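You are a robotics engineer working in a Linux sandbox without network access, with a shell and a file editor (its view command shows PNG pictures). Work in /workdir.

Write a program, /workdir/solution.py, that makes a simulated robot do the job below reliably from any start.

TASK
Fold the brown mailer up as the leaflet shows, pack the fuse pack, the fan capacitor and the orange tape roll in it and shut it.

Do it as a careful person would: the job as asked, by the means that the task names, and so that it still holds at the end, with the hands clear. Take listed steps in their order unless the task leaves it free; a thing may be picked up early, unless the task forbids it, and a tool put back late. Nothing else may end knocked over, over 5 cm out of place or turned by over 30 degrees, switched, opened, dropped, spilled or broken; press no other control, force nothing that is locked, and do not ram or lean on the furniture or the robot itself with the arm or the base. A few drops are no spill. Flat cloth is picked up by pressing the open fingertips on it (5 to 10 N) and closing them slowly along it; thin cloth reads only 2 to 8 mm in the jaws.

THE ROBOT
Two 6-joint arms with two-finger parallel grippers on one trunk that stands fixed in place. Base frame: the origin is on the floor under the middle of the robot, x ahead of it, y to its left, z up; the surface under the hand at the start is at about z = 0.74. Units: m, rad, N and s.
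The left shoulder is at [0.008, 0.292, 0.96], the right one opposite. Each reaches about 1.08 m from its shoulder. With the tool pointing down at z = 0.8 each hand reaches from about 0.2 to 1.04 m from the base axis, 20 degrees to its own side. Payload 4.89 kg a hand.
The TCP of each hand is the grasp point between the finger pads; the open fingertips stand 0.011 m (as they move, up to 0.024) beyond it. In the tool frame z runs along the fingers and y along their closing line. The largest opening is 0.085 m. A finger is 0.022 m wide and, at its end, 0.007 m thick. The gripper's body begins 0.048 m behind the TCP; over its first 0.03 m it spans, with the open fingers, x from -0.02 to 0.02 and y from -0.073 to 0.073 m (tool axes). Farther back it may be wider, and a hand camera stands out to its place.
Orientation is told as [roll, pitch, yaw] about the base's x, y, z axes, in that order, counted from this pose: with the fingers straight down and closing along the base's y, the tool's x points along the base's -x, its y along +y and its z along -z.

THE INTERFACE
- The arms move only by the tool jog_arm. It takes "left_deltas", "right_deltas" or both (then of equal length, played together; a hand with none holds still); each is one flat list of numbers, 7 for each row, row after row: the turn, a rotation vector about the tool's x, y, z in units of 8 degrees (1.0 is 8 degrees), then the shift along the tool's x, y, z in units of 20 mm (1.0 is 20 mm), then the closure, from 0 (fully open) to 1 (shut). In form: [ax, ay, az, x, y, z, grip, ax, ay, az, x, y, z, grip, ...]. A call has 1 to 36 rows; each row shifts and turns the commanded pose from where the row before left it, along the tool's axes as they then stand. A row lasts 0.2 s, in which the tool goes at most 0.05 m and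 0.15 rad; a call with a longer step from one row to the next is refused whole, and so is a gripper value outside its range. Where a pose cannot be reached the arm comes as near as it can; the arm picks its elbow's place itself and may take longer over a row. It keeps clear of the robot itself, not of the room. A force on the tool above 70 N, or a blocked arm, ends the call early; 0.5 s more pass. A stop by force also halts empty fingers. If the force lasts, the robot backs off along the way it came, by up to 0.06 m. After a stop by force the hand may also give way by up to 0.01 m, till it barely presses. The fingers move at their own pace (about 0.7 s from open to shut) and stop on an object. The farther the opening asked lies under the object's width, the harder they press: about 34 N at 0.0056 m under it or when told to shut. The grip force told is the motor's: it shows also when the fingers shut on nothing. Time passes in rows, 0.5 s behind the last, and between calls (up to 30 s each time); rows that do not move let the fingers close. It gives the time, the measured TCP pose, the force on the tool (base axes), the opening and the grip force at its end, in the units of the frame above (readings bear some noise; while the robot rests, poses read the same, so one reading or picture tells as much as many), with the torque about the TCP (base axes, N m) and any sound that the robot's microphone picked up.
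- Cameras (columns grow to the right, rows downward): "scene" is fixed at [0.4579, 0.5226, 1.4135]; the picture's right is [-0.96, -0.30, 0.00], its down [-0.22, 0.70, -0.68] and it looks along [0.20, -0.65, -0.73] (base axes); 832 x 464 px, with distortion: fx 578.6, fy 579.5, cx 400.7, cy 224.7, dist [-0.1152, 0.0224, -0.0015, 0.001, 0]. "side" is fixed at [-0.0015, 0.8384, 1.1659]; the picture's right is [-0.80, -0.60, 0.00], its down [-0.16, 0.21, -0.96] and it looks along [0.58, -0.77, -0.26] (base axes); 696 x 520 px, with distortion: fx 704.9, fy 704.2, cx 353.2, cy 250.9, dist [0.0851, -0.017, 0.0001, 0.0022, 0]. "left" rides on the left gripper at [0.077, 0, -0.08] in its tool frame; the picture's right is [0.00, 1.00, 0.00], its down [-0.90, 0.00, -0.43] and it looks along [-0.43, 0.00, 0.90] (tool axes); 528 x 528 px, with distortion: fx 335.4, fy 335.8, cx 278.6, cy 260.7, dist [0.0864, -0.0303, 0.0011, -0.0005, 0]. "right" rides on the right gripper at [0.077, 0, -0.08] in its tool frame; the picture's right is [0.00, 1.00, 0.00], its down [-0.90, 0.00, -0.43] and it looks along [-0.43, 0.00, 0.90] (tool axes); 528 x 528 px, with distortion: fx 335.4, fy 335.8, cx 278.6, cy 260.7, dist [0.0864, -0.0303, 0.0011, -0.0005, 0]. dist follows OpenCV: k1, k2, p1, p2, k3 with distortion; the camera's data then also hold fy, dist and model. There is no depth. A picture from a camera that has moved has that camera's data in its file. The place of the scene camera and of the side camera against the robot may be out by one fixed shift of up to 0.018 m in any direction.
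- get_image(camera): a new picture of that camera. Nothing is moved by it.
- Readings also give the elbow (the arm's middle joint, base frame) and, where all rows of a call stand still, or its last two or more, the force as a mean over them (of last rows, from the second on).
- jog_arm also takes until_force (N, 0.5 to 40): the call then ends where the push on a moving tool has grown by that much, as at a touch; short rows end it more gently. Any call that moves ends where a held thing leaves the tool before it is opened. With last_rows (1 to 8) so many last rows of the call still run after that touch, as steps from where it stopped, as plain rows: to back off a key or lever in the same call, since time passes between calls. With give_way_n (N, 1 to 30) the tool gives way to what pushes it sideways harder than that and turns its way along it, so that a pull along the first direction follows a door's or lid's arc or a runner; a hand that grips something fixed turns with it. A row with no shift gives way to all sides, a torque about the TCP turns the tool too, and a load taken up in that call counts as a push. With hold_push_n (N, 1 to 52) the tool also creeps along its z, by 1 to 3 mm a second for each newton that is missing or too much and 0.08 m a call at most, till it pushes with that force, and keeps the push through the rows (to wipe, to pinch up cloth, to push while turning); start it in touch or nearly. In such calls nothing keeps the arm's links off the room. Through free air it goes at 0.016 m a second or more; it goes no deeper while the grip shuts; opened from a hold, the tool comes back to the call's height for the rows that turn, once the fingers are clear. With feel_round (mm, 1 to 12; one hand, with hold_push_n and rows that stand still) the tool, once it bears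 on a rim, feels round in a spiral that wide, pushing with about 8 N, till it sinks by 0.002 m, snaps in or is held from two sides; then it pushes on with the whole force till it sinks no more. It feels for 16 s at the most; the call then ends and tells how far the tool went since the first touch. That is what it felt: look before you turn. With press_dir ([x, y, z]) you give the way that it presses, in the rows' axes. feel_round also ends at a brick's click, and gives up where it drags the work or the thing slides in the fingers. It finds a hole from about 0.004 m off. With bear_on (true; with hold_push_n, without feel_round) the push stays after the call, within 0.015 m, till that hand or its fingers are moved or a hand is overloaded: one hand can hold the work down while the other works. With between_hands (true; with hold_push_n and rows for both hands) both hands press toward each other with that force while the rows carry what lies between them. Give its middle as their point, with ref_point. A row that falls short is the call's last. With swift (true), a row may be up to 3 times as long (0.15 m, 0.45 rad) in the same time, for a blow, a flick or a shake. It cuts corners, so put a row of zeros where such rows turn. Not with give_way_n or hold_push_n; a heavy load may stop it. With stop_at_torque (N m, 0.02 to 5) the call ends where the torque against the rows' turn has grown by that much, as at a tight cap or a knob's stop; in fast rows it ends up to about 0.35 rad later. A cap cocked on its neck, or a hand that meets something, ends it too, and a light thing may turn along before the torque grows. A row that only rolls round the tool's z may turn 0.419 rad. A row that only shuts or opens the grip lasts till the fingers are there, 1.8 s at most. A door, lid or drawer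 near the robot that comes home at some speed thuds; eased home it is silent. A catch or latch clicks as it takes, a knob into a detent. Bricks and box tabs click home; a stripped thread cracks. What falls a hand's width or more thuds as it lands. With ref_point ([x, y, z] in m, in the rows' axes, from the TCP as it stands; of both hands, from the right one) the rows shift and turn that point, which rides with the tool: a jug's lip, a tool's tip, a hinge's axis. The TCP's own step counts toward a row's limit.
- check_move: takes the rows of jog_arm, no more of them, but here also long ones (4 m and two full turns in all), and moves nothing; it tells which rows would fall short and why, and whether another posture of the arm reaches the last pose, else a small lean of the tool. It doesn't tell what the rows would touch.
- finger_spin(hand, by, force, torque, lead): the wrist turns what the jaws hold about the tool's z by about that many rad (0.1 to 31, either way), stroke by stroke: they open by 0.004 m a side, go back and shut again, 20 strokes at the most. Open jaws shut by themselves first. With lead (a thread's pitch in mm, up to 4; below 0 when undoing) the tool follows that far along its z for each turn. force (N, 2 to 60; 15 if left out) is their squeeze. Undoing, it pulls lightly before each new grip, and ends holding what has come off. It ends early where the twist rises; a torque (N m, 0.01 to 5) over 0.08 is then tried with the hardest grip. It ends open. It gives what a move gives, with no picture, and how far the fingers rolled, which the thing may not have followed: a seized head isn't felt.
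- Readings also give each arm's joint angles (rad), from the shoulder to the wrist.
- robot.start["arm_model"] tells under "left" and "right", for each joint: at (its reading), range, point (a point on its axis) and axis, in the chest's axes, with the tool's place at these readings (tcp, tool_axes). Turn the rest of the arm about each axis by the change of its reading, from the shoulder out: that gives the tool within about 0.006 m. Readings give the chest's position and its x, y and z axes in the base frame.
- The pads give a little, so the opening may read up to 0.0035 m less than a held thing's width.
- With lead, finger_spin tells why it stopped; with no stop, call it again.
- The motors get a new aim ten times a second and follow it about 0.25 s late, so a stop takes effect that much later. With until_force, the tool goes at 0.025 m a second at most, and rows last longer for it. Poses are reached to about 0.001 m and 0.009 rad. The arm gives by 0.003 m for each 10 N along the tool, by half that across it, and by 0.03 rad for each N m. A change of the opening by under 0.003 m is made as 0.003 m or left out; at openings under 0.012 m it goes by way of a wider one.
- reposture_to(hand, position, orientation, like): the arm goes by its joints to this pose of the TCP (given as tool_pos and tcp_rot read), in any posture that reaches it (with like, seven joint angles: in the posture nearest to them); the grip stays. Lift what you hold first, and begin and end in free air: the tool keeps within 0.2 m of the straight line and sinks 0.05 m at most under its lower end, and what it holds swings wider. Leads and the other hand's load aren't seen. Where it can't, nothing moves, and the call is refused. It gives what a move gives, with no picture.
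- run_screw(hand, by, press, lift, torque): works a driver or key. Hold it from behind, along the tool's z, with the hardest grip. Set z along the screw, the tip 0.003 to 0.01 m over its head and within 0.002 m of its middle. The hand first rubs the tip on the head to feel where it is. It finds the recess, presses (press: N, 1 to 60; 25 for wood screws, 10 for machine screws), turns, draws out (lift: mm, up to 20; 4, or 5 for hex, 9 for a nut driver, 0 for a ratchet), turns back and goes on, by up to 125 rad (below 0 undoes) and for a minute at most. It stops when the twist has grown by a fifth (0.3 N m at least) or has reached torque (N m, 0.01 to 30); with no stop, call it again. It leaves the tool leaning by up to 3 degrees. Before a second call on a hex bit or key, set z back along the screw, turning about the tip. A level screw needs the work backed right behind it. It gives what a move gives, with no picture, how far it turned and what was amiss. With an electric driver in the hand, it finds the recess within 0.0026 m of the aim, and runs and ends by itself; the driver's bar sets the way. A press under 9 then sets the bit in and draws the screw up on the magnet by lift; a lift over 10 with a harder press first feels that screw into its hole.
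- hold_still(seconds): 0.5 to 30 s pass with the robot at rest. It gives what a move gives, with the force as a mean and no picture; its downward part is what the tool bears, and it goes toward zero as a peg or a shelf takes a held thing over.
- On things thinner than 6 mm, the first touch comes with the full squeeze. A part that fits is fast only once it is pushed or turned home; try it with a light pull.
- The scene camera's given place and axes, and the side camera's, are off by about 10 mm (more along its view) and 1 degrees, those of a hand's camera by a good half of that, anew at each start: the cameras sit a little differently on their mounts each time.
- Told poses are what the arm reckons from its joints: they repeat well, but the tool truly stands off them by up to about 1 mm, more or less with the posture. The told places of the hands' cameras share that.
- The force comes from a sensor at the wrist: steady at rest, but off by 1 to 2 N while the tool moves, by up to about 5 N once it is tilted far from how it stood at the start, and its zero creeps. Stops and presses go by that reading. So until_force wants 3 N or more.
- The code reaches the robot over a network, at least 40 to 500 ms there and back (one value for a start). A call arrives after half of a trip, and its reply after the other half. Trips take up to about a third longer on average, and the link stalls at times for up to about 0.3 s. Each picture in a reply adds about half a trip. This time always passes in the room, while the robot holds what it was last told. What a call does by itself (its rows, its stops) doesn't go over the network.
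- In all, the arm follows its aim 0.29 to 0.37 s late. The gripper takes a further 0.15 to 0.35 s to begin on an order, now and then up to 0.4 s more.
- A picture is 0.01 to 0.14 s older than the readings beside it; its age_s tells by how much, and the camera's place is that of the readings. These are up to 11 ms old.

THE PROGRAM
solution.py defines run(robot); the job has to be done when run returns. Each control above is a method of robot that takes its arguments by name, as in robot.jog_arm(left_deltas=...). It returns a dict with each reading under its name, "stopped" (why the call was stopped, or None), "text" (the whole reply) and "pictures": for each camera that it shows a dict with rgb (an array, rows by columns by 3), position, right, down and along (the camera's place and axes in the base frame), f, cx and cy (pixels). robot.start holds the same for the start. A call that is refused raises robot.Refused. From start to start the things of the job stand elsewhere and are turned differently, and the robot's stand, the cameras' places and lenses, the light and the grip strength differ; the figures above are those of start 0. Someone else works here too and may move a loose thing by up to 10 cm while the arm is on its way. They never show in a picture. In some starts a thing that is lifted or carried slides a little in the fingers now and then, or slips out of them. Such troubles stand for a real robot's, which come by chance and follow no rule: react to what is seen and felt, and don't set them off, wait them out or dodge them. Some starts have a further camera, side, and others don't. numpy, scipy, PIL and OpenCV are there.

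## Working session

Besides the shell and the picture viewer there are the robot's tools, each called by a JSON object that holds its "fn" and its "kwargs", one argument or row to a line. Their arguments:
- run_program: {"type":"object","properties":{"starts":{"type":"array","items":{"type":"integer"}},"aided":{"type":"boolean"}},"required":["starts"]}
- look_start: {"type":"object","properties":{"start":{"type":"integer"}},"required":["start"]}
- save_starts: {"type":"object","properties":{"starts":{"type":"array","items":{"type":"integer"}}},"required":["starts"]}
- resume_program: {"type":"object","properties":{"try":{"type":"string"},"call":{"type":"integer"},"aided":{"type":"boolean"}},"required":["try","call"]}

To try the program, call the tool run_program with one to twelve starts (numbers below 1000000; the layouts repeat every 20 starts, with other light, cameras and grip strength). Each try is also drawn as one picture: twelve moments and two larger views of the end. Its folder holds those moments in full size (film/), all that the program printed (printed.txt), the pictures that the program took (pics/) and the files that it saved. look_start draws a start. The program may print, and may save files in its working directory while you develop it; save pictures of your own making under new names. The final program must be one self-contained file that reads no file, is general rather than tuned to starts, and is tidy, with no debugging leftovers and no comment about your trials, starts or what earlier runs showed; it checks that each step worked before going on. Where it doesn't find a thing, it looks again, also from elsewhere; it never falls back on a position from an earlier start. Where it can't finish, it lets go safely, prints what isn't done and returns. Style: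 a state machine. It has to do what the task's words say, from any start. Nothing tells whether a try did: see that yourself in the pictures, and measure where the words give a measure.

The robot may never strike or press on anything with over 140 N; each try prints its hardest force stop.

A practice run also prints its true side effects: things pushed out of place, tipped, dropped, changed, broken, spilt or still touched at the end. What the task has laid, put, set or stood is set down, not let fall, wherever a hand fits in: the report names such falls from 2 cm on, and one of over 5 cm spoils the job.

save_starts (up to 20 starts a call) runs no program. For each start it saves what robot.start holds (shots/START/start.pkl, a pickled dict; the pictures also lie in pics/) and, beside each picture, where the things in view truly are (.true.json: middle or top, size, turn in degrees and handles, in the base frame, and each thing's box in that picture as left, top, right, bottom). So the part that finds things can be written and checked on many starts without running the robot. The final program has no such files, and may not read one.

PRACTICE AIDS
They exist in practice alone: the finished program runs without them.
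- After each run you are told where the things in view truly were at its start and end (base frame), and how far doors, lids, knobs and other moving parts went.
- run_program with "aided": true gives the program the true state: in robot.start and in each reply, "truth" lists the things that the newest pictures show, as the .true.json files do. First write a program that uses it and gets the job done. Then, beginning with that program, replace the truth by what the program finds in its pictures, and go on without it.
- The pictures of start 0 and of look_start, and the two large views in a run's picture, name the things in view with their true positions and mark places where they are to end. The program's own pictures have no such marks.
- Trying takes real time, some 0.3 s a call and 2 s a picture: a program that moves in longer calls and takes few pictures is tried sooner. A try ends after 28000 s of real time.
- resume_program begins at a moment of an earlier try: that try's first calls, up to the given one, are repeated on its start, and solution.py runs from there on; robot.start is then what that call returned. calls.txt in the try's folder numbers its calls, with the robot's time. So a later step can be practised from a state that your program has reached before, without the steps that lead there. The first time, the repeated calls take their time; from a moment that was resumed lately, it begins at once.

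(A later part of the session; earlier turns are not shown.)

```bash
cd /workdir; wc -l src/*.py; cat src/e_job.py
```

```text
   70 src/a_head.py
  306 src/b_eyes.py
  195 src/c_arms.py
  143 src/d_poses.py
  633 src/e_job.py
   78 src/z_dev.py
 1425 total


# ---------------------------------------------------------------- the job

OVERHANG_Y = 87             # the table's edge lies this far in front of the floor's middle while the walls are raised
FLIP_X = 500                # the floor is tipped over no farther from the robot than this
WORK_X = 560                # the box is folded no nearer to the robot than this
SLOTS = {TAPE: (16, -20), FUSES: (-7, 26), CAPACITOR: (-19, -21)}
TAPE_PUSHED_TO = 45
SURVEYS = (((560, 270, 560, 8), (640, 270, 520, 32)),       # camera x, y, z and pitch; each hand on its own side
           ((480, 400, 520, 20), (660, 200, 560, 20)),
           ((520, 180, 480, 24), (700, 420, 500, 16)))


class Job:
    """A state machine: each state is a method that does one step and names the next state."""

    def __init__(self, robot):
        self.arms = Arms(robot)
        self.robot = robot  #DEV
        self.mounts = {hand: Mount() for hand in HANDS}
        self.shots, self.plan, self.edge, self.box = [], None, None, None
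        self.places = {}
        self.packed, self.hidden = [], []
        self.table_felt = False
        self.tries = Counter()

    def run(self, state='survey'):
        try:
            while state:
                self.enter(state)  #DEV
                state = getattr(self, state)()
        except Trouble as trouble:
            log('TROUBLE', trouble)  #DEV
            self.let_go()
            print(f'Not done: "{state}" and all steps after it, because {trouble}.')
        else:
            print('The mailer is folded, packed and shut.')

    def again(self, limit, complaint):
        """Count one more try, or give up."""
        self.tries[complaint] += 1
        if self.tries[complaint] > limit:
            raise Trouble(complaint)

    def let_go(self):
        self.use(WORLD)
        for hand in HANDS:
            with suppress(Trouble):
                self.arms.back_out(hand, min(FULL_OPENING, self.arms.width(hand) + 20), 70)
            with suppress(Trouble):
                self.go(hand, self.arms.here(hand).shifted(-30, 0, max(0, 260 - self.arms.here(hand).point[2])))
            with suppress(Trouble):
                self.home(hand)

    def go(self, hand, *moves, **options):
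        return self.arms.go({hand: list(moves)}, **options)

    def use(self, frame):
        self.arms.frame = frame

    # ------------------------------------------------------------ looking

    def shoot(self, hand):
        picture = self.arms.call('get_image', camera=hand)['pictures'][hand]
        return Shot(picture, self.mounts[hand], self.arms.table_z)

    def look(self, views):
        """Go to the views, come to rest and take a picture with each hand."""
        self.arms.go({hand: [view] * 3 for hand, view in views.items()})
        return [self.shoot(hand) for hand in views]

    def home(self, *hands):
        frame = self.arms.frame
        self.use(WORLD)
        self.arms.go({hand: Move((480, -380 * SIDE[hand], 280), DOWN, FULL_OPENING, step=35) for hand in hands})
        self.use(frame)

    def scan(self, wanted):
        """Look over the table, from more places if need be, and note where the things are."""
        self.use(WORLD)
        self.shots = []
        for views in SURVEYS:
            for x, y, z, pitch in views:
                self.shots += self.look({hand: viewpoint((x, -y * SIDE[hand], z), 0, pitch) for hand in HANDS})
            self.plan = Plan(self.shots)
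            self.edge = self.edge or self.plan.near_edge()
            self.places = self.things_on_table() if self.edge else {}
            if all(thing in self.places for thing in wanted):
                return True
        return False

    def things_on_table(self):
        middle = Frame(*self.edge.to_world(vec(245, 0, 0))[:2], self.edge.yaw)
        (right, left), places = self.plan.sides(self.edge), {}
        log('sides', right, left)  #DEV
        for thing in set(THINGS) - set(self.packed):
            sightings = [sighting for shot in self.shots for sighting in shot.sightings(thing, middle, (250, 640), 2)
                         if right + 15 < sighting[1].y < left - 15]
            if sightings and min(sightings)[0] < 0.58:
                places[thing] = min(sightings)[1]
        return places

    def survey(self):
        self.again(16, 'the blank would not come to lie at the edge')
        if not self.scan(THINGS):
            self.again(2, 'not all things were found')
            return 'survey'
        rough = self.plan.blank(self.edge)
        self.box, agreeing = fit_edges(self.shots, rough, BLANK_EDGES) if rough else (None, 0)
        if agreeing < 40:
            self.again(2, 'the flat mailer was not found')
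            return 'survey'
        if not self.table_felt:
            return 'feel_table'
        if self.in_the_way():
            return 'clear'
        off = self.at_edge().to_local(self.box.origin)
        return 'measure' if abs(off[0]) < 25 and abs(off[1]) < 5 and abs(self.turn_needed()) < 3 else 'slide'

    def feel_table(self):
        """Touch the blank to learn the table's height."""
        self.home('right')
        self.use(self.box)
        above = Move((0, 0, 22), self.box.axes.T @ DOWN, 0)
        self.go('left', above.shifted(0, 0, 40).slow(35))
        if not self.go('left', above, above.shifted(0, 0, -40).slow(2), until_force=5):
            raise Trouble('the table was not felt')
        self.arms.wait(0.5)
        self.arms.table_z += self.arms.here('left').point[2] - CARD
        log('table', self.arms.table_z, self.arms.force('left'))  #DEV
        self.table_felt = True
        self.go('left', above.shifted(0, 0, 60))
        return 'survey'

    def measure(self):
        """See the blank from several sides, which gives both its place and how the cameras sit."""
        self.use(WORLD)
        middle = self.box.to_world(PIVOT)
        shots = list(self.shots)
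        for hand in HANDS:
            self.home(OTHER[hand])
            for heading, height in ((80, 420), (-100, 330)):
                shots += self.look({hand: viewpoint(middle + (0, 0, height), -SIDE[hand] * heading, 12)})
        self.box, agreeing = fit_edges(shots, self.box, BLANK_EDGES, calibrate=True)
        self.home('right')
        self.edge = Plan(self.shots).near_edge() or self.edge
        if agreeing < 250:
            return 'survey'
        overhang = self.edge.to_local(self.box.origin)[0]
        return 'raise_walls' if abs(overhang - OVERHANG_Y) < 8 else 'survey'

    # ------------------------------------------------------------ making room and sliding the blank to the edge

    def at_edge(self):
        return Frame(*self.edge.to_world(vec(OVERHANG_Y, -15, 0))[:2], self.edge.yaw - 90)

    def at_work(self):
        return Frame(max(WORK_X, self.at_edge().x), 0, -90)

    def turn_needed(self):
        return wrap(self.at_edge().yaw - self.box.yaw)

    def room_needed(self):
        """How far each place on the table lies from what the blank and the hands will sweep."""
        swept = np.zeros(Plan.SHAPE, np.uint8)
        start, goal = self.box.to_world(PIVOT), self.at_edge().to_world(PIVOT)
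        for share in np.linspace(0, 1, 40):
            for pivot, yaw in ((start + share * (goal - start), self.box.yaw),
                               (goal, self.box.yaw + share * self.turn_needed())):
                self.plan.draw(Frame(*pivot[:2], yaw), BLANK - PIVOT[:2], swept)
        work = self.at_work()
        self.plan.draw(work, rectangle(-250, 250, self.edge.x - work.x, 130), swept)
        self.plan.draw(work, rectangle(-400, 400, -45, 45), swept)
        self.plan.draw(work, rectangle(-190, 190, 0, 500), swept)
        return self.plan.distance_from(swept)

    def in_the_way(self):
        room = self.room_needed()
        return [thing for thing, place in self.places.items()
                if self.plan.at(room, place) < np.hypot(thing.across, thing.along) / 2 + 18]

    def clear(self):
        """Set aside what lies in the way, the outermost first."""
        room = self.room_needed()
        cluttered = (self.plan.bare < 0.5).astype(np.uint8)
        for place in self.places.values():
            cv2.circle(cluttered, self.plan.cells(place.origin).tolist(), 15, 0, cv2.FILLED)
        blank = np.zeros_like(cluttered)
        self.plan.draw(Frame(*self.box.to_world(PIVOT)[:2], self.box.yaw), (BLANK - PIVOT[:2]) * 1.08, blank)
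        cluttered = cv2.morphologyEx(cluttered & (1 - blank), cv2.MORPH_OPEN, np.ones((2, 2)))
        depth = self.plan.x - self.edge.x
        free = (room > 80) & (self.plan.distance_from(cluttered) > 75) & (depth < 400) & (self.plan.x < 860)
        free &= abs(self.plan.y) < 560
        for thing in sorted(self.in_the_way(), key=lambda thing: -abs(self.places[thing].y)):
            place = self.places[thing]
            cost = np.hypot(self.plan.x - place.x, self.plan.y - place.y) + 1e4 * ~free
            for other in set(self.places) - {thing}:
                cost += 1e4 * (np.hypot(self.plan.x - self.places[other].x, self.plan.y - self.places[other].y) < 115)
            cost += 1e4 * (self.plan.y * place.y < 0)
            cell = np.unravel_index(cost.argmin(), cost.shape)
            if cost[cell] > 1e4:
                raise Trouble(f'there is no room for the {thing.name}')
            if not self.set_aside(thing, Frame(self.plan.x[cell], self.plan.y[cell], 0)):
                break
        return 'survey'

    def set_aside(self, thing, spot):
        hand = self.hand_for(thing)
        self.home(OTHER[hand])
        narrow = thing.across > FULL_OPENING - 26
        held = self.pick(hand, thing, narrow=narrow)
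        if not held:
            return False
        height = self.carrying_height(thing, spot.origin)
        heading = np.copysign(90, swing_and_heading(held.axes, hand)[2]) if narrow else 0
        down = held._replace(point=spot.origin + (0, 0, held.point[2]), axes=turn('z', heading) @ DOWN)
        if self.go(hand, held.shifted(0, 0, height).slow(8), down.shifted(0, 0, height).slow(20), carrying=True):
            self.arms.back_out(hand, FULL_OPENING, 100)
            return False
        self.set_down(hand, down, 24)
        self.go(hand, down.shifted(0, 0, 140))
        self.places[thing] = spot
        return True

    def slide(self):
        """Two fingertips drag the blank to the edge and turn it there."""
        angle = np.clip(self.turn_needed() * 1.05, -75, 75)
        start, goal = self.box.to_world(PIVOT), self.at_edge().to_world(PIVOT)
        self.use(Frame(*start[:2], -90 - angle / 2))
        shift = self.arms.frame.to_local(goal) * 1.05
        fingers = {hand: Move(vec(85 * SIDE[hand], 0, 0), leaning(SIDE[hand], 22), 0) for hand in HANDS}
        self.arms.go({hand: [move.shifted(30 * SIDE[hand], 0, 120).slow(35), move.shifted(0, 0, 10), move.slow(3)]
                      for hand, move in fingers.items()})
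        if min(self.arms.force(hand)[2] for hand in HANDS) < 3:
            self.arms.go({hand: move.shifted(0, 0, 80) for hand, move in fingers.items()})
            return 'survey'
        turns = [turn('z', part) for part in np.linspace(0, angle, int(abs(angle) / 3) + 2)]
        paths = {hand: [Move(shift + spin @ move.point, spin @ move.axes, step=8) for spin in turns]
                 for hand, move in fingers.items()}
        self.arms.go(paths)
        self.arms.go({hand: path[-1].shifted(0, 0, 80).slow(25) for hand, path in paths.items()})
        return 'survey'

    # ------------------------------------------------------------ handling the things

    def hand_for(self, thing):
        return 'left' if self.places[thing].y > 0 else 'right'

    def pick(self, hand, thing, lean=0, narrow=False):
        """Look closely and grip the thing. Gives the gripping move (world), or None if it is not in the jaws."""
        self.use(WORLD)
        width = thing.along if narrow else thing.across
        for _ in range(3):
            place = self.places[thing]
            axes = turn('z', self.grip_heading(thing, narrow)) @ DOWN
            above = Move(place.origin + (0, 0, 115), axes, FULL_OPENING, tips(FULL_OPENING), 35)
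            sightings = self.look({hand: above})[0].sightings(thing, place, (130, 130))
            if not sightings:
                return None
            self.places[thing] = min(sightings)[1]
            if np.linalg.norm(self.places[thing].origin - place.origin) < 25:
                break
        axes = turn('z', self.grip_heading(thing, narrow)) @ turn('y', -lean) @ DOWN
        grip = Move(self.places[thing].origin + (0, 0, 5 + 11 * sin(lean)), axes,
                    min(FULL_OPENING, width + 30), tips(width))
        self.go(hand, grip.shifted(0, 0, 26))
        if not self.go(hand, grip.slow(5), until_force=8):
            for squeeze in (2, 5):
                self.arms.grip(hand, width - squeeze)
                if self.arms.grip_force(hand) > 6:
                    return grip.with_opening(None)
        self.arms.back_out(hand, grip.opening, 100)
        return None

    def grip_heading(self, thing, narrow):
        """Square to the thing; for a round one, with the fingers away from its nearest neighbour."""
        place = self.places[thing]
        if thing.across != thing.along:
            return wrap(place.yaw + 90 * narrow, 180)
        offsets = [other.origin - place.origin for name, other in self.places.items() if name != thing]
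        nearest = min(offsets, key=np.linalg.norm, default=vec(999, 0, 0))
        return wrap(np.degrees(np.arctan2(nearest[1], nearest[0])), 180) if np.linalg.norm(nearest) < 110 else 0

    def carrying_height(self, thing, goal):
        """Just off the table, unless another thing lies near the way."""
        way = np.linspace(self.places[thing].origin, goal * (1, 1, 0), 30)
        blocked = any(np.linalg.norm(way - place.origin, axis=1).min() < 90
                      for other, place in self.places.items() if other != thing)
        return THING_HEIGHT + 8 if blocked else 10

    def set_down(self, hand, move, release):
        """Lower the thing until it stands, and open the jaws by `release`."""
        self.go(hand, move.shifted(0, 0, -2).slow(4), until_force=4)
        self.arms.grip(hand, min(FULL_OPENING, self.arms.width(hand) + release))

    # ------------------------------------------------------------ front wall and back wall

    def raise_walls(self):
        """Lift the floor by its overhanging front wall to crease the back wall, then crease the front wall."""
        arms = self.arms
        self.use(self.box)
        pin = Move((45, 105, 14), tool((0.45, 0.5, 0.75), vec(0.5, 0.55, -0.67)), 0)
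        arms.go({'left': fork(0, 45, 205, 40), 'right': pin})
        arms.go({'left': fork(0, 45, 195, -16), 'right': pin.shifted(0, 0, -9)})
        arms.bear_down('right', 25)
< truncated lines 315-356 >
...'left', 16)
            self.go('left', front_grip(0, 90, opening=16).slow(4))
            self.arms.grip('left', 0)
            self.check_hold('left', CARD, 'front wall')
        return 'crease_back_wall'

    def check_hold(self, hand, thickness, name):
        if not thickness / 2 < self.arms.width(hand) < thickness + 3:
            raise Trouble(f'the {name} is not in the jaws')

    def crease_back_wall(self):
        """Bend the back wall far over, so that it springs back to upright."""
        behind = behind_back_wall(55, 12)
        self.arms.go({'left': front_grip(0, 50),
                      'right': [behind.shifted(160, 0, 100), behind.shifted(110, 0, 10), behind]})
        self.go('right', *map(behind_back_wall, (60, 70, 80, 90, 100, 110, 120, 130, 135, 140, 145, 150, 150)))
        for angle in range(155, 176, 5):
            self.go('right', *[behind_back_wall(angle)] * 2)
            if self.arms.force('right')[2] > 22:
                break
        self.arms.wait(3)
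        clear = behind_back_wall(80, 10)
        self.go('right', *map(behind_back_wall, range(angle - 5, 79, -8)), clear, clear.shifted(70, 10, 0))
        self.go('left', front_grip(0, 90))
        return 'right_ears'

    def straighten_back_wall(self):
        behind, clear = behind_back_wall(65, 12, 65), behind_back_wall(80, 10, 65)
        self.go('right', behind._replace(point=(230, 20, 100)), behind.shifted(110, 10, 10), behind)
        self.go('right', *(behind_back_wall(angle, x=65) for angle in (70, 80, 85, 90, 93, 96, 99, 99, 99)))
        self.arms.wait(2)
        self.go('right', clear, clear.shifted(110, 10, 10), clear._replace(point=(260, 0, 100)))

    # ------------------------------------------------------------ ears and side walls

    def bend_flap(self, hand, place, start):
        """Bend an ear or a wing right over, so that it springs back to square."""
        self.go(hand, *(place(angle) for angle in (*range(start, 46, 11), *range(60, 151, 15), 160, 170, 170, 170)))
        self.arms.wait(2)
        clear = place(60, 8)
        self.go(hand, *(place(angle) for angle in range(150, 74, -15)), clear, clear.shifted(80 * SIDE[hand], 0, 30))

    def fold_ears(self, hand):
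        side = SIDE[hand]
        for wall, start in ((1, -55), (-1, 0)):
            behind = on_ear(side, wall, start, 15)
            self.go(hand, behind.shifted(70 * side, 20 * wall, 40), behind.shifted(20 * side, 10 * wall, 10), behind)
            self.bend_flap(hand, lambda angle, gap=0: on_ear(side, wall, angle, gap), start)
            self.go(hand, self.arms.here(hand)._replace(point=(200 * side, -20, 120)))

    def raise_side(self, hand):
        """Tilt the box to get a finger under the side flap, and bring the flap up."""
        side, holder, flap = SIDE[hand], OTHER[hand], SideFlap(SIDE[hand])
        level = self.arms.here(holder, commanded=True).slow(6)
        pivot, tilt = vec(-244 if side > 0 else 95, 0, 0), turn('y', -4 * side)
        tilted = level._replace(point=pivot + tilt @ (level.point - pivot) + (0, 0, 3), axes=tilt @ level.axes)
        outside = Move((290 * side, 0, 60), leaning(side, 50), 0)
        self.arms.go({holder: tilted, hand: outside})
        self.go(hand, outside._replace(point=(275 * side, 0, 8)), outside._replace(point=(236 * side, 0, 8)))
        self.go(hand, *(flap.on_inner_wall(0, angle / 2, distance, 50, opening).shifted(0, 0, 26)
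                        for angle, distance, opening in ((0, 60, 0), (15, 60, 0), (30, 60, 10), (45, 58, 20),
                                                         (60, 54, 30), (75, 50, 40), (90, 45, 50), (100, 42, 50))))
        self.go(hand, flap.low(185, 14), flap.low(170, 11), flap.low(154, 11))
        self.go(holder, level)

    def roll_side(self, hand):
        """Stand the outer wall up, bend the inner wall down over the ears and press its tabs into their slots."""
        arms, side, flap = self.arms, SIDE[hand], SideFlap(SIDE[hand])
        arms.clicks = 0
        while True:
            self.go(hand, *map(flap.on_outer_wall, (15, 22, 30, 38, 45, 52, 60, 67, 75, 80, 85, 89)))
            for folds in ((35, 40, 45, 50, 55), (60, 65, 70), (75, 80)):
                self.go(hand, *map(flap.squeeze, folds))
            for place in ((81, 18, 29, 3), (85, 18, 20, 2), (88, 18, 13), (WALL_X, 18, 7)):
                self.go(hand, *[flap.astride(*place)] * 3)
            self.check_hold(hand, 9, 'rolled side wall')
            for depth in range(10, -10, -3):
                self.go(hand, *[flap.astride(WALL_X, depth, 7)] * 3)
                if arms.clicks or arms.force(hand)[2] > 48:
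                    break
            arms.back_out(hand, 22, 80)
            top = Move((88 * side, 0, 92), leaning(side, 0), 0)
            self.go(hand, *[top] * 4, top.shifted(0, 0, -14), top.shifted(0, 0, -30).slow(3))
            self.go(hand, top.shifted(0, 0, 8), top.shifted(0, 0, 18))
            if arms.clicks:
                return
            self.again(3, f'the tabs of the {hand} wall did not click home')
            outside = flap.low(185, 14)
            self.go(hand, outside.shifted(0, 0, 100).slow(25), outside, flap.low(154, 11))

    def hold_side(self, hand):
        """Take the side wall between the jaws."""
        side = SIDE[hand]
        hold = Move((WALL_X * side, -16, 50), leaning(side, 0, 25), 30)
        self.go(hand, hold.shifted(0, -23, 60), hold.shifted(0, -23, 50), hold)
        self.arms.grip(hand, 0)
        self.check_hold(hand, 9, 'side wall')

    def right_ears(self):
        self.fold_ears('right')
        self.straighten_back_wall()
        return 'right_side'

    def right_side(self):
        self.raise_side('right')
        self.roll_side('right')
        return 'left_ears'

    def left_ears(self):
        hold = Move((WALL_X, 5, 38), leaning(1, 0, 20), 30)
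        self.go('right', *[hold.shifted(0, 0, 62)] * 3, hold)
        self.arms.grip('right', 0)
        self.check_hold('right', 9, 'side wall')
        self.arms.back_out('left', 25, 70, Move((-200, -80, 150), leaning(-1, 52), 0))
        self.fold_ears('left')
        return 'left_side'

    def left_side(self):
        self.raise_side('left')
        self.roll_side('left')
        self.home('left')
        self.arms.back_out('right', 28, 70)
        self.home('right')
        return 'pack'

    # ------------------------------------------------------------ packing

    def look_into_box(self):
        """Find the open box anew by its rim. Gives the things that are seen in it."""
        self.use(WORLD)
        for hand, height in (('right', 400), ('left', 400), ('right', 470), ('left', 430)):
            view = viewpoint(self.box.to_world(vec(0, -20, height)), self.box.yaw + 90, 12)
            self.go(hand, view.shifted(0, -150 * SIDE[hand], 0))
            shot = self.look({hand: view})[0]
            self.home(hand)
            box, agreeing = fit_edges([shot], self.box, RIM_EDGES)
            self.rim = agreeing  #DEV
            if agreeing >= 45:
                self.box = box
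                return [thing for thing in THINGS if shot.sightings(thing, box, (84, 52), floor=CARD)]
            self.box = search_rim(shot, self.box)
        raise Trouble('the box was not found')

    def pack(self):
        """A thing counts as packed once it was set down in the box and is seen there, or at least nowhere else."""
        seen = self.look_into_box()
        log('inside', [thing.name for thing in seen])  #DEV
        doubtful = [thing for thing in self.packed if thing not in seen and thing not in self.hidden]
        if doubtful:
            self.packed = [thing for thing in self.packed if thing not in doubtful]
            self.scan(doubtful)
            self.home(*HANDS)
            self.hidden += [thing for thing in doubtful if thing not in self.places]
            self.packed += [thing for thing in doubtful if thing not in self.places]
        thing = next((thing for thing in SLOTS if thing not in self.packed), None)
        if thing is None:
            return 'wings'
        self.again(5, f'the {thing.name} could not be packed')
        found = self.scan([thing])
        self.home(*HANDS)
        if not found:
            self.packed += [thing] * (thing in seen)
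        elif (abs(self.box.to_local(self.places[thing].origin)[:2]) < (230, 170)).all():
            self.drag_clear(thing)
        else:
            self.put_in(thing)
        return 'pack'

    def drag_clear(self, thing):
        """A fingertip draws a thing that lies close to the box out to where the hand fits round it."""
        self.use(self.box)
        x, y, _ = self.box.to_local(self.places[thing].origin)
        hand = 'right' if x > 0 else 'left'
        above = Move((x, y, THING_HEIGHT + 15), leaning(SIDE[hand], 35), 0, step=10)
        self.go(hand, above.shifted(70 * SIDE[hand], 0, 100).slow(30), above)
        self.go(hand, above._replace(point=(x, y, 8), step=3), until_force=5)
        pressing = self.arms.here(hand).shifted(0, 0, -1.5).slow(6)
        self.go(hand, pressing, pressing.shifted(270 * SIDE[hand] - x, 0, 0))
        self.go(hand, self.arms.here(hand).shifted(0, 0, 100))
        self.home(hand)

    def put_in(self, thing):
        hand, (x, y) = self.hand_for(thing), SLOTS[thing]
        side, lean = SIDE[hand], 16 if y > 0 else 0
        held = self.pick(hand, thing, lean)
        if held:
            z, height = held.point[2], self.carrying_height(thing, self.box.to_world(vec(250 * side, -20, 0)))
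            self.go(hand, held.shifted(0, 0, height).slow(8), carrying=True)
            self.use(self.box)
            down = Move((x, y, z + CARD), leaning(side, 0, lean), None, held.ref, 15)
            way = [down._replace(point=point) for point in (
                (250 * side, -20, z + height), (160 * side, -20, z + 96), (x, min(y, 0), z + 96))]
            if self.arms.holds(hand) and not self.go(hand, *way, carrying=True):
                self.lower_in(hand, thing, down, way)
            self.go(hand, self.arms.here(hand).shifted(0, 0, max(0, 130 - self.arms.here(hand).point[2])))
            self.go(hand, self.arms.here(hand)._replace(point=(230 * side, -40, 200)))
        self.home(hand)

    def lower_in(self, hand, thing, down, way):
        """Lower the thing into the box; if it meets the rim, take it back out and set it on the table."""
        x, y, z = down.point
        if not self.go(hand, down.shifted(0, -2, 62), down.shifted(0, -2, 25), until_force=8, carrying=True):
            self.set_down(hand, down, 7)
            self.packed.append(thing)
            if thing == TAPE:
                self.push_aside(hand, thing, down)
            self.go(hand, self.arms.here(hand)._replace(point=(x, min(y, 0), 125)))
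        elif self.arms.holds(hand):
            aside = down._replace(point=(290 * SIDE[hand], -20, z - CARD))
            self.go(hand, way[-1], aside.shifted(0, 0, 96), aside.shifted(0, 0, 25))
            self.set_down(hand, aside, 24)

    def push_aside(self, hand, thing, down):
        """The jaws are too wide to set a thing down near a side wall, so a fingertip pushes it there."""
        x, y, _ = down.point
        reach = thing.across / 2 + 13
        tip = Move((x - reach - 4, y, 32), down.axes, 0, step=10)
        self.go(hand, down.shifted(0, 0, 28), *[tip._replace(point=(x - 10, y, 32))] * 4, tip)
        if not self.go(hand, tip.shifted(0, 0, -24), until_force=5):
            self.go(hand, tip._replace(point=(TAPE_PUSHED_TO - reach, y, 8), step=4))
            self.go(hand, tip._replace(point=(TAPE_PUSHED_TO - reach - 5, y, 8)))

    # ------------------------------------------------------------ wings, tuck flap and lid

    def wings(self):
        self.use(self.box)
        for hand in HANDS:
            side, holder = SIDE[hand], OTHER[hand]
            self.go(holder, Move((-150 * side, -56, 140), leaning(-side, 0, 25), 30))
            self.hold_side(holder)
            if hand == 'right':
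                self.arms.back_out(hand, 28, 55, Move((200 * side, 0, 170), leaning(side, 50), 0))
            behind = on_wing(side, -25, 10)
            self.go(hand, behind.shifted(70 * side, 0, 20), behind)
            self.bend_flap(hand, lambda angle, gap=0: on_wing(side, angle, gap), -25)
        return 'tuck'

    def tuck(self):
        self.go('right', Move((150, 60, 280), tool((sin(25), 0, cos(25)), RIGHT), 70))
        self.go('right', tuck_grip(82, 0, 70, 100), tuck_grip(82, 0, 70), *[tuck_grip(82, 0)] * 5)
        self.check_hold('right', CARD, 'tuck flap')
        self.go('right', *(tuck_grip(*angles) for angles in np.linspace((82, 0), (55, 95), 13)[1:]))
        self.arms.wait(2)
        self.go('right', *(tuck_grip(*angles) for angles in np.linspace((55, 95), (88, 52), 6)[1:]))
        self.go('right', *[tuck_grip(88, 52, 40)] * 3, tuck_grip(88, 52, 40, 95))
        return 'shut'

    def shut(self):
        arms = self.arms
        axes = leaning(-1, 45)
        pin = Move((-91.5, 0, 72), axes, 30, tips(30, finger_toward(axes, RIGHT)))
        arms.back_out('left', 28, 55, Move((-150, -20, 150), axes, 30))
        self.go('left', pin.shifted(-18, 0, 28), pin.shifted(0, 0, 9), pin.slow(3))
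        arms.bear_down('left', 25)
        behind = behind_lid(68, 12)
        self.go('right', behind._replace(point=(200, 60, 260)), behind.shifted(110, 10, 30), behind)
        self.go('right', *map(behind_lid, (80, 90, 100, 110, 120, 130, 136, 136)))
        self.go('right', arms.here('right').shifted(0, 20, 50), arms.here('right').shifted(0, 35, 62))
        first = over_tuck_crease(50, 50).slow(12)
        self.go('right', first.shifted(0, 35, 58).slow(25), first)
        for stage in (((45, 55), (45, 65), (45, 80)), ((45, 92), (45, 104)), ((45, 116),),
                      ((38, 116), (31, 116), (24, 116))):
            self.go('right', *(over_tuck_crease(*angles) for angles in stage))
        opening = arms.opening['right']
        self.go('right', *(on_lid(*place, opening) for place in (
            (22, 35, 30), (18, 20, 28), (13, 5, 24), (8, 0, 22), (3, 0, 22), (0, 0, 22), (-2, 0, 22), (-2, 0, 22))))
        arms.wait(5)
        self.go('right', arms.here('right').shifted(0, 0, 60))
        self.go('left', arms.here('left').shifted(0, 0, 25).slow(8), arms.here('left').shifted(-60, 0, 90))
        self.home(*HANDS)
        return 'check_lid'

    def check_lid(self):
        """From either side, no card may stick out of the outline of the shut box."""
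        self.use(WORLD)
        views = {hand: viewpoint(self.box.to_world(vec(260 * SIDE[hand], -10, 300)),
                                 self.box.yaw + 90 + 90 * SIDE[hand], 48) for hand in HANDS}
        results = [shot.shut_box(self.box, self.edge) for shot in self.look(views)]
        log('lid', results)  #DEV
        if all(filled > 0.8 and stray < 300 for filled, stray in results):
            return None
        raise Trouble('the lid is not shut')


def run(robot):
    Job(robot).run()
```

```bash
cd /workdir; cat src/a_head.py src/c_arms.py src/d_poses.py
```

```text
"""Fold a roll-end mailer, pack three things into it and shut it.

Lengths are in mm and angles in degrees. "World" is the robot's base frame with z counted from the table top.
The box frame sits under the middle of the mailer's floor: X along its long side, Y toward the lid, z up.
"""
import re
from collections import Counter, namedtuple
from contextlib import suppress

import cv2
import numpy as np
from scipy.optimize import least_squares
from scipy.spatial.transform import Rotation

HANDS = ('left', 'right')
SIDE = {'left': -1, 'right': 1}             # the end of the box (sign of X) that a hand works at
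OTHER = {'left': 'right', 'right': 'left'}
TABLE_Z = 740.0
CARD = 3.0


class Trouble(Exception):
    """A step did not work."""


# ---------------------------------------------------------------- geometry

def vec(*values):
    return np.array(values, float)


def unit(v):
    return np.asarray(v, float) / np.linalg.norm(v)


def sin(angle):
    return np.sin(np.radians(angle))


def cos(angle):
    return np.cos(np.radians(angle))


def turn(axis, angle):
    return Rotation.from_euler(axis, angle, degrees=True).as_matrix()


def wrap(angle, period=360):
    return (angle + period / 2) % period - period / 2


class Frame(namedtuple('Frame', 'x y yaw')):
    """A place and a heading on the table."""

    @property
    def origin(self):
        return vec(self.x, self.y, 0)

    @property
    def axes(self):
        return turn('z', self.yaw)

    def to_world(self, points):
        return np.asarray(points, float) @ self.axes.T + self.origin

    def to_local(self, points):
        return (np.asarray(points, float) - self.origin) @ self.axes


WORLD = Frame(0, 0, 0)


# ---------------------------------------------------------------- moving the arms

FULL_OPENING = 85
SHUT_TIP = vec(0, 0, 24)
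CAMERA, CAMERA_TILT = vec(77, 0, -80), 25.4
DOWN = np.diag([-1.0, 1.0, -1.0])
FRONT, LEFT, RIGHT = vec(0, -1, 0), vec(-1, 0, 0), vec(1, 0, 0)


class Move(namedtuple('Move', 'point axes opening ref step', defaults=(None, SHUT_TIP, 25))):
    """Bring `ref` (tool frame) to `point`, with the tool's axes and the jaws' opening, by at most `step` a row."""

    def shifted(self, x, y, z):
        return self._replace(point=vec(*self.point) + (x, y, z))

    def slow(self, step):
        return self._replace(step=step)

    def with_opening(self, opening):
        return self._replace(opening=opening)


def tip_reach(opening):
    """How far the fingertips stand beyond the TCP."""
    return 11 + 13 * np.sqrt(max(0, 1 - (opening / FULL_OPENING) ** 2))


def tips(opening, finger=0):
    """The middle between the fingertips, or the inner edge of the tip of finger +1 or -1."""
    return vec(0, finger * opening / 2, tip_reach(opening))


def tool(back, camera):
    """Tool axes with the wrist toward `back` and the camera on the side toward `camera`."""
    z = -unit(back)
    x = unit(camera - z * np.dot(camera, z))
    return np.column_stack([x, np.cross(z, x), z])


def leaning(side, outward, forward=0):
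    """Jaws that close along X, with the wrist leaning out over one end of the box and toward the robot."""
    return tool((side * sin(outward), -sin(forward), cos(outward) * cos(forward)), FRONT)


def finger_toward(axes, direction):
    return 1 if axes[:, 1] @ direction > 0 else -1


def against(point, normal, axes, opening=0, fingers=(-1, 1)):
    """The move that sets a fingertip against the plane through `point` with the outward `normal`."""
    corners = np.array([(x, finger * (opening / 2 + y), tip_reach(opening) - back - bevel) for finger in fingers
                        for y, back in ((0, 0), (7, 0), (13, 6)) for x, bevel in ((-11, 3), (-8, 0), (8, 0), (11, 3))])
    ref = corners[corners[:, 2] > corners[:, 2].max() - 0.1].mean(axis=0)
    return Move(point - normal * ((corners - ref) @ axes.T @ normal).min(), axes, opening, ref)


def swing_and_heading(axes, hand):
    """Coordinates for turning the tool in which the wrist never has to pass its stops."""
    back = -axes[:, 2]
    axis = vec(-back[1], back[0], 0)
    swing = axis * np.arctan2(np.linalg.norm(axis), back[2]) / max(np.linalg.norm(axis), 1e-9)
    rest = Rotation.from_rotvec(-swing).as_matrix() @ axes @ DOWN
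    middle = 20 * SIDE[hand]
    return vec(*np.degrees(swing[:2]), middle + wrap(np.degrees(np.arctan2(rest[1, 0], rest[0, 0])) - middle))


def axes_from(coordinates):
    swing = Rotation.from_rotvec(np.radians([*coordinates[:2], 0])).as_matrix()
    return swing @ turn('z', coordinates[2]) @ DOWN


class Arms:
    """Both arms. Moves, poses and forces are given in `frame`."""
    TURN_PER_ROW = 7

    def __init__(self, robot):
        self.robot, self.reading = robot, robot.start
        self.frame, self.table_z = WORLD, TABLE_Z
        self.aim = dict.fromkeys(HANDS)             # the commanded pose (world), if it isn't the measured one
        self.opening = dict.fromkeys(HANDS, FULL_OPENING)
        self.clicks = 0

    def measured(self, hand):
        return (np.array(self.reading[hand + '_tool_pos']) * 1000 - vec(0, 0, self.table_z),
                Rotation.from_euler('xyz', self.reading[hand + '_tcp_rot']).as_matrix() @ DOWN)

    def here(self, hand, ref=SHUT_TIP, commanded=False):
        """The hand's pose as a move."""
        place, axes = commanded and self.aim[hand] or self.measured(hand)
        return Move(self.frame.to_local(place + axes @ ref), self.frame.axes.T @ axes, None, ref)

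    def force(self, hand):
        return np.array(self.reading[hand + '_ft_force']) @ self.frame.axes

    def width(self, hand):
        return self.reading[hand + '_width'] * 1000

    def grip_force(self, hand):
        return self.reading[hand + '_grasp_force']

    def holds(self, hand):
        return self.grip_force(hand) > 4 and self.width(hand) > 1.5

    def plan(self, hand, moves, counts=None):
        """Rows for jog_arm, the number of rows for each move, and the pose at the end."""
        place, axes = self.aim[hand] or self.measured(hand)
        opening, rows, used = self.opening[hand], [], []
        for k, move in enumerate(moves):
            start, goal = place + axes @ move.ref, self.frame.to_world(move.point)
            first, last = swing_and_heading(axes, hand), swing_and_heading(self.frame.axes @ move.axes, hand)
            need = max(np.linalg.norm(goal - start) / move.step, np.linalg.norm(last - first) / self.TURN_PER_ROW)
            used.append(counts[k] if counts else max(1, int(np.ceil(need - 1e-3))))
            opening = opening if move.opening is None else move.opening
            for share in np.arange(1, used[-1] + 1) / used[-1]:
                new_axes = axes_from(first + (last - first) * share)
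                new_place = start + (goal - start) * share - new_axes @ move.ref
                rows.append([*Rotation.from_matrix(axes.T @ new_axes).as_rotvec() / np.radians(8),
                             *(new_place - place) @ axes / 20, np.clip(1 - opening / FULL_OPENING, 0, 1)])
                place, axes = new_place, new_axes
        return np.array(rows), used, (place, axes)

    def call(self, control, **arguments):
        """Use a control of the robot and listen."""
        try:
            reply = getattr(self.robot, control)(**arguments)
        except self.robot.Refused as refusal:
            self.aim = dict.fromkeys(HANDS)
            raise Trouble(f'a call was refused ({refusal})')
        self.clicks += ' '.join(re.findall(r'heard: .*', reply['text'])).count('click')
        return reply

    def go(self, paths, carrying=False, **options):
        """Play moves, given for each hand. Tells whether a guarded move touched or a carried thing was lost."""
        paths = {hand: moves if isinstance(moves, list) else [moves] for hand, moves in paths.items()}
        plans = {hand: self.plan(hand, moves) for hand, moves in paths.items()}
        if len(paths) == 2 and len(paths['left']) == len(paths['right']):
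            counts = np.maximum(plans['left'][1], plans['right'][1]).tolist()
            plans = {hand: self.plan(hand, moves, counts) for hand, moves in paths.items()}
        total = max(len(plan[0]) for plan in plans.values())
        rows = {hand: np.vstack([plan[0]] + [plan[0][-1] * vec(0, 0, 0, 0, 0, 0, 1)] * (total - len(plan[0])))
                for hand, plan in plans.items()}
        for first in range(0, total, 36):
            self.reading = self.call('jog_arm', **options, **{
                hand + '_deltas': rows[hand][first:first + 36].ravel().tolist() for hand in paths})
            text = self.reading['text']
            cut_short = self.reading['stopped'] or 'out of reach' in text
            if cut_short:
                break
        row = re.search(r'in row (\d+)', text) if cut_short else None
        done = first + int(row.group(1)) - 1 if row else total - 1
        for hand, plan in plans.items():
            self.opening[hand] = FULL_OPENING * (1 - rows[hand][min(done, total - 1), 6])
            self.aim[hand] = None if cut_short else plan[2]
            if not cut_short and not options:
                self.correct_drift(hand, abs(rows[hand][:, 3:6]).sum() * 20)
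        self.report(paths)  #DEV
        if not cut_short:
            return False
        if 'out of reach' in text:
            raise Trouble('a pose is out of reach')
        if 'left the tool' in text and (not carrying or all(map(self.holds, paths))):
            left = {hand: moves[min(len(moves) - 1, np.searchsorted(np.cumsum(plans[hand][1]), done, 'right')):]
                    for hand, moves in paths.items()}
            return self.go(left, **options)
        if 'left the tool' in text or 'until_force' in options:
            return True
        raise Trouble(f'the arm was stopped ({self.reading["stopped"]})')

    def correct_drift(self, hand, travel):
        """In free air the measured pose is the commanded one: pull the reckoning toward it."""
        if np.linalg.norm(self.force(hand)) < 2.5:
            (place, axes), (true_place, true_axes) = self.aim[hand], self.measured(hand)
            share = 0.8 if travel > 60 else 0.4 if travel > 15 else 0.2 if travel > 1 else 0
            error = Rotation.from_matrix(axes.T @ true_axes).as_rotvec()
            self.aim[hand] = (place + share * (true_place - place),
                              axes @ Rotation.from_rotvec(0.3 * share * error).as_matrix())

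    def grip(self, hand, opening):
        self.go({hand: [self.here(hand, commanded=True).with_opening(opening)] * 6})

    def bear_down(self, hand, force):
        """Shift the aim until the hand presses straight down with this force."""
        for _ in range(2):
            shift = (self.force(hand) - vec(0, 0, force)) * 0.27
            self.go({hand: [self.here(hand, commanded=True).shifted(*np.clip(shift, -8, 8)).slow(4)] * 3})

    def back_out(self, hand, opening, distance, *then):
        """Open the jaws where they are, draw them back along the fingers and go on."""
        here = self.here(hand).with_opening(opening)
        self.go({hand: [here] * 4 + [here.shifted(*-distance * here.axes[:, 2]), *then]})

    def wait(self, seconds):
        self.reading = self.call('hold_still', seconds=seconds)


# ---------------------------------------------------------------- where the fingers go on the card (box frame)

PIVOT = vec(0, 40, 0)                       # the middle of the smallest circle round the blank
LID_HINGE, LID_DEPTH = vec(0, 55, 74.5), 104.5
HOLD_X = -30                                # where the left hand holds the front wall
WALL_X = 89.5                               # the middle of a rolled side wall


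def forward(angle):
    """The direction of a panel that has risen by `angle` from lying toward the robot."""
    return vec(0, -cos(angle), sin(angle))


def backward(angle):
    """The direction of a panel that has risen by `angle` from lying away from the robot."""
    return vec(0, cos(angle), sin(angle))


def fork(angle, lean, radius, offset):
    """Open jaws round the front edge, as floor and front wall rise as one about the back crease."""
    point = vec(HOLD_X, 54, 1.5) + radius * forward(angle) + offset * forward(angle + 90) + 20 * forward(lean + 90)
    return Move(point, tool(forward(lean), LEFT), 40, tips(40))


def front_grip(floor, wall, slant=25, radius=42, opening=0, offset=0):
    """The left hand on the front wall, with the floor raised about the back crease; both angles from the table."""
    point = vec(HOLD_X, 54, 1.5) + 108 * forward(floor) + radius * forward(wall) + offset * forward(wall + 90)
    return Move(point, tool(forward(wall) * cos(slant) + LEFT * sin(slant), LEFT), opening)


def behind_back_wall(angle, gap=0, x=None):
    """The right fingertip against the outside of the back wall."""
    def blend(*values):
        return np.interp(angle, (60, 90, 130, 165), values)
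    axes = tool((blend(.6, .6, .5, .45), blend(.65, .5, .3, .25), blend(.45, .6, .8, .85)),
                vec(blend(.7, .7, 1, 1), blend(-.7, -.7, -.5, 0), 0))
    outside = backward(angle - 90)
    point = vec(blend(65, 50, 25, 15) if x is None else x, 54, 1.5) + 58 * backward(angle)
    return against(point + (1.5 + gap) * outside, outside, axes)


def on_flap(side, root, inward, radius, angle, gap=0):
    """A fingertip behind an ear or a wing, which is hinged at `root` and folded `inward` by `angle`."""
    outward = vec(side, 0, 0)
    outside = sin(angle) * outward - cos(angle) * inward
    swing = np.interp(angle, (0, 30, 170), (0.15, 0, -0.3) if inward[1] < 0 else (-0.1, 0, 0.3))
    point = root + radius * (cos(angle) * outward + sin(angle) * inward) + (1.5 + gap) * outside
    return against(point, outside, tool((0.76 * side, swing, 0.6), FRONT))


def on_ear(side, wall, angle, gap=0):
    """`wall` is 1 for the back wall's ear and -1 for the front wall's."""
    height = np.interp(angle, (0, 45, 170), (18, 20, 24)) if wall > 0 else 40
    return on_flap(side, vec(90 * side, 54 * wall, 1.5 + height), wall * FRONT, 36, angle, gap)


def on_wing(side, angle, gap=0):
    return on_flap(side, LID_HINGE + vec(82 * side, 0, 0) + 52 * backward(84), backward(174), 44, angle, gap)


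class SideFlap:
    """Finger places on the side flap at one end: outer wall, wall top and inner wall, in a row."""

    def __init__(self, side):
        self.side = side
        self.inner = finger_toward(leaning(side, 0), -side * RIGHT)

    def along(self, angle):
        return vec(self.side * cos(angle), 0, sin(angle))

    def on_inner_wall(self, outer, fold, distance, lean, opening):
        """The inner finger on the inner wall, with the outer wall raised and both top creases bent by `fold`."""
        normal = self.along(outer + 2 * fold - 90)
        point = (vec(93 * self.side, 0, 1.5) + 73 * self.along(outer) + 7 * self.along(outer + fold)
                 + distance * self.along(outer + 2 * fold) + 1.5 * normal)
        return against(point, normal, leaning(self.side, lean), opening, (self.inner,))

    def low(self, x, z):
        """The outer fingertip near the table."""
        return Move((self.side * x, 0, z), leaning(self.side, 50), 50, tips(50, -self.inner), 10)

    def on_outer_wall(self, angle):
        normal = self.along(angle - 90)
        radius = np.interp(angle, (10, 45, 90), (61, 58, 50))
        point = vec(93 * self.side, 0, 1.5) + radius * self.along(angle) + 1.5 * normal
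        return against(point, normal, leaning(self.side, 50), np.interp(angle, (10, 90), (50, 70)), (-self.inner,))

    def squeeze(self, fold):
        """One finger keeps the outer wall upright while the other bends the inner wall down."""
        lean, opening = np.interp(fold, (35, 45, 70, 90), (45, 38, 18, 8)), 60
        for _ in range(4):
            move = self.on_inner_wall(90, fold, 45, lean, opening)
            outer_tip = move.point + move.axes @ (tips(opening, -self.inner) - move.ref)
            opening = np.clip(opening + (95.5 - self.side * outer_tip[0]) / cos(lean), 3, 80)
        return self.on_inner_wall(90, fold, 45, lean, opening)

    def astride(self, x, z, opening, outward=0, forward=16):
        """A finger on either side of the rolled wall. Leaning forward brings the palm's edge down on its top."""
        return Move((self.side * x, 0.9 * forward, z), leaning(self.side, outward, forward), opening, tips(opening), 8)


def tuck_grip(lid, tuck, opening=0, distance=30):
    """The right hand on the tuck flap from its free edge; `lid` is counted from lying open."""
    direction = backward(lid + tuck)
    point = LID_HINGE + LID_DEPTH * backward(lid) + distance * direction + 15 * RIGHT
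    return Move(point, tool(direction * cos(25) + RIGHT * sin(25), RIGHT), opening)


def behind_lid(angle, gap=0):
    def blend(*values):
        return np.interp(angle, (70, 90, 130, 180), values)
    axes = tool((blend(.6, .6, .5, .35), blend(.6, .5, .3, 0), blend(.5, .6, .8, .9)), vec(1, blend(-1, -1, -.5, 0), 0))
    outside = backward(angle - 90)
    point = LID_HINGE + blend(45, 40, 20, 10) * RIGHT + 82 * backward(angle) + (1.5 + gap) * outside
    return against(point, outside, axes)


def over_tuck_crease(ajar, tuck):
    """One fingertip on the lid, which stands `ajar`, and one on the tuck flap."""
    crease = LID_HINGE + LID_DEPTH * forward(ajar)
    on_top = crease - 30 * forward(ajar) + 1.5 * forward(ajar + 90)
    on_tuck = crease + 37 * forward(ajar - tuck) + 1.5 * forward(ajar - tuck + 90)
    span = on_top - on_tuck
    opening = np.linalg.norm(span)
    return Move((on_top + on_tuck) / 2, tool((0, -span[2], span[1]), RIGHT), opening, tips(opening), 6)


def on_lid(ajar, lean, before, opening):
    """The rear finger on the lid, `before` its front edge."""
    axes = tool((0, -sin(lean), cos(lean)), RIGHT)
    point = LID_HINGE + (LID_DEPTH - before) * forward(ajar) + 1.5 * forward(ajar + 90)
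    return Move(point, axes, opening, tips(opening, finger_toward(axes, -FRONT)), 6)


def viewpoint(place, heading, pitch):
    """The camera at a place, looking down and by `pitch` toward `heading`."""
    return Move(place, turn('z', heading) @ turn('y', CAMERA_TILT - pitch) @ DOWN, FULL_OPENING, CAMERA, 35)


def rectangle(x0, x1, y0, y1):
    return np.array([(x0, y0), (x1, y0), (x1, y1), (x0, y1)])
```

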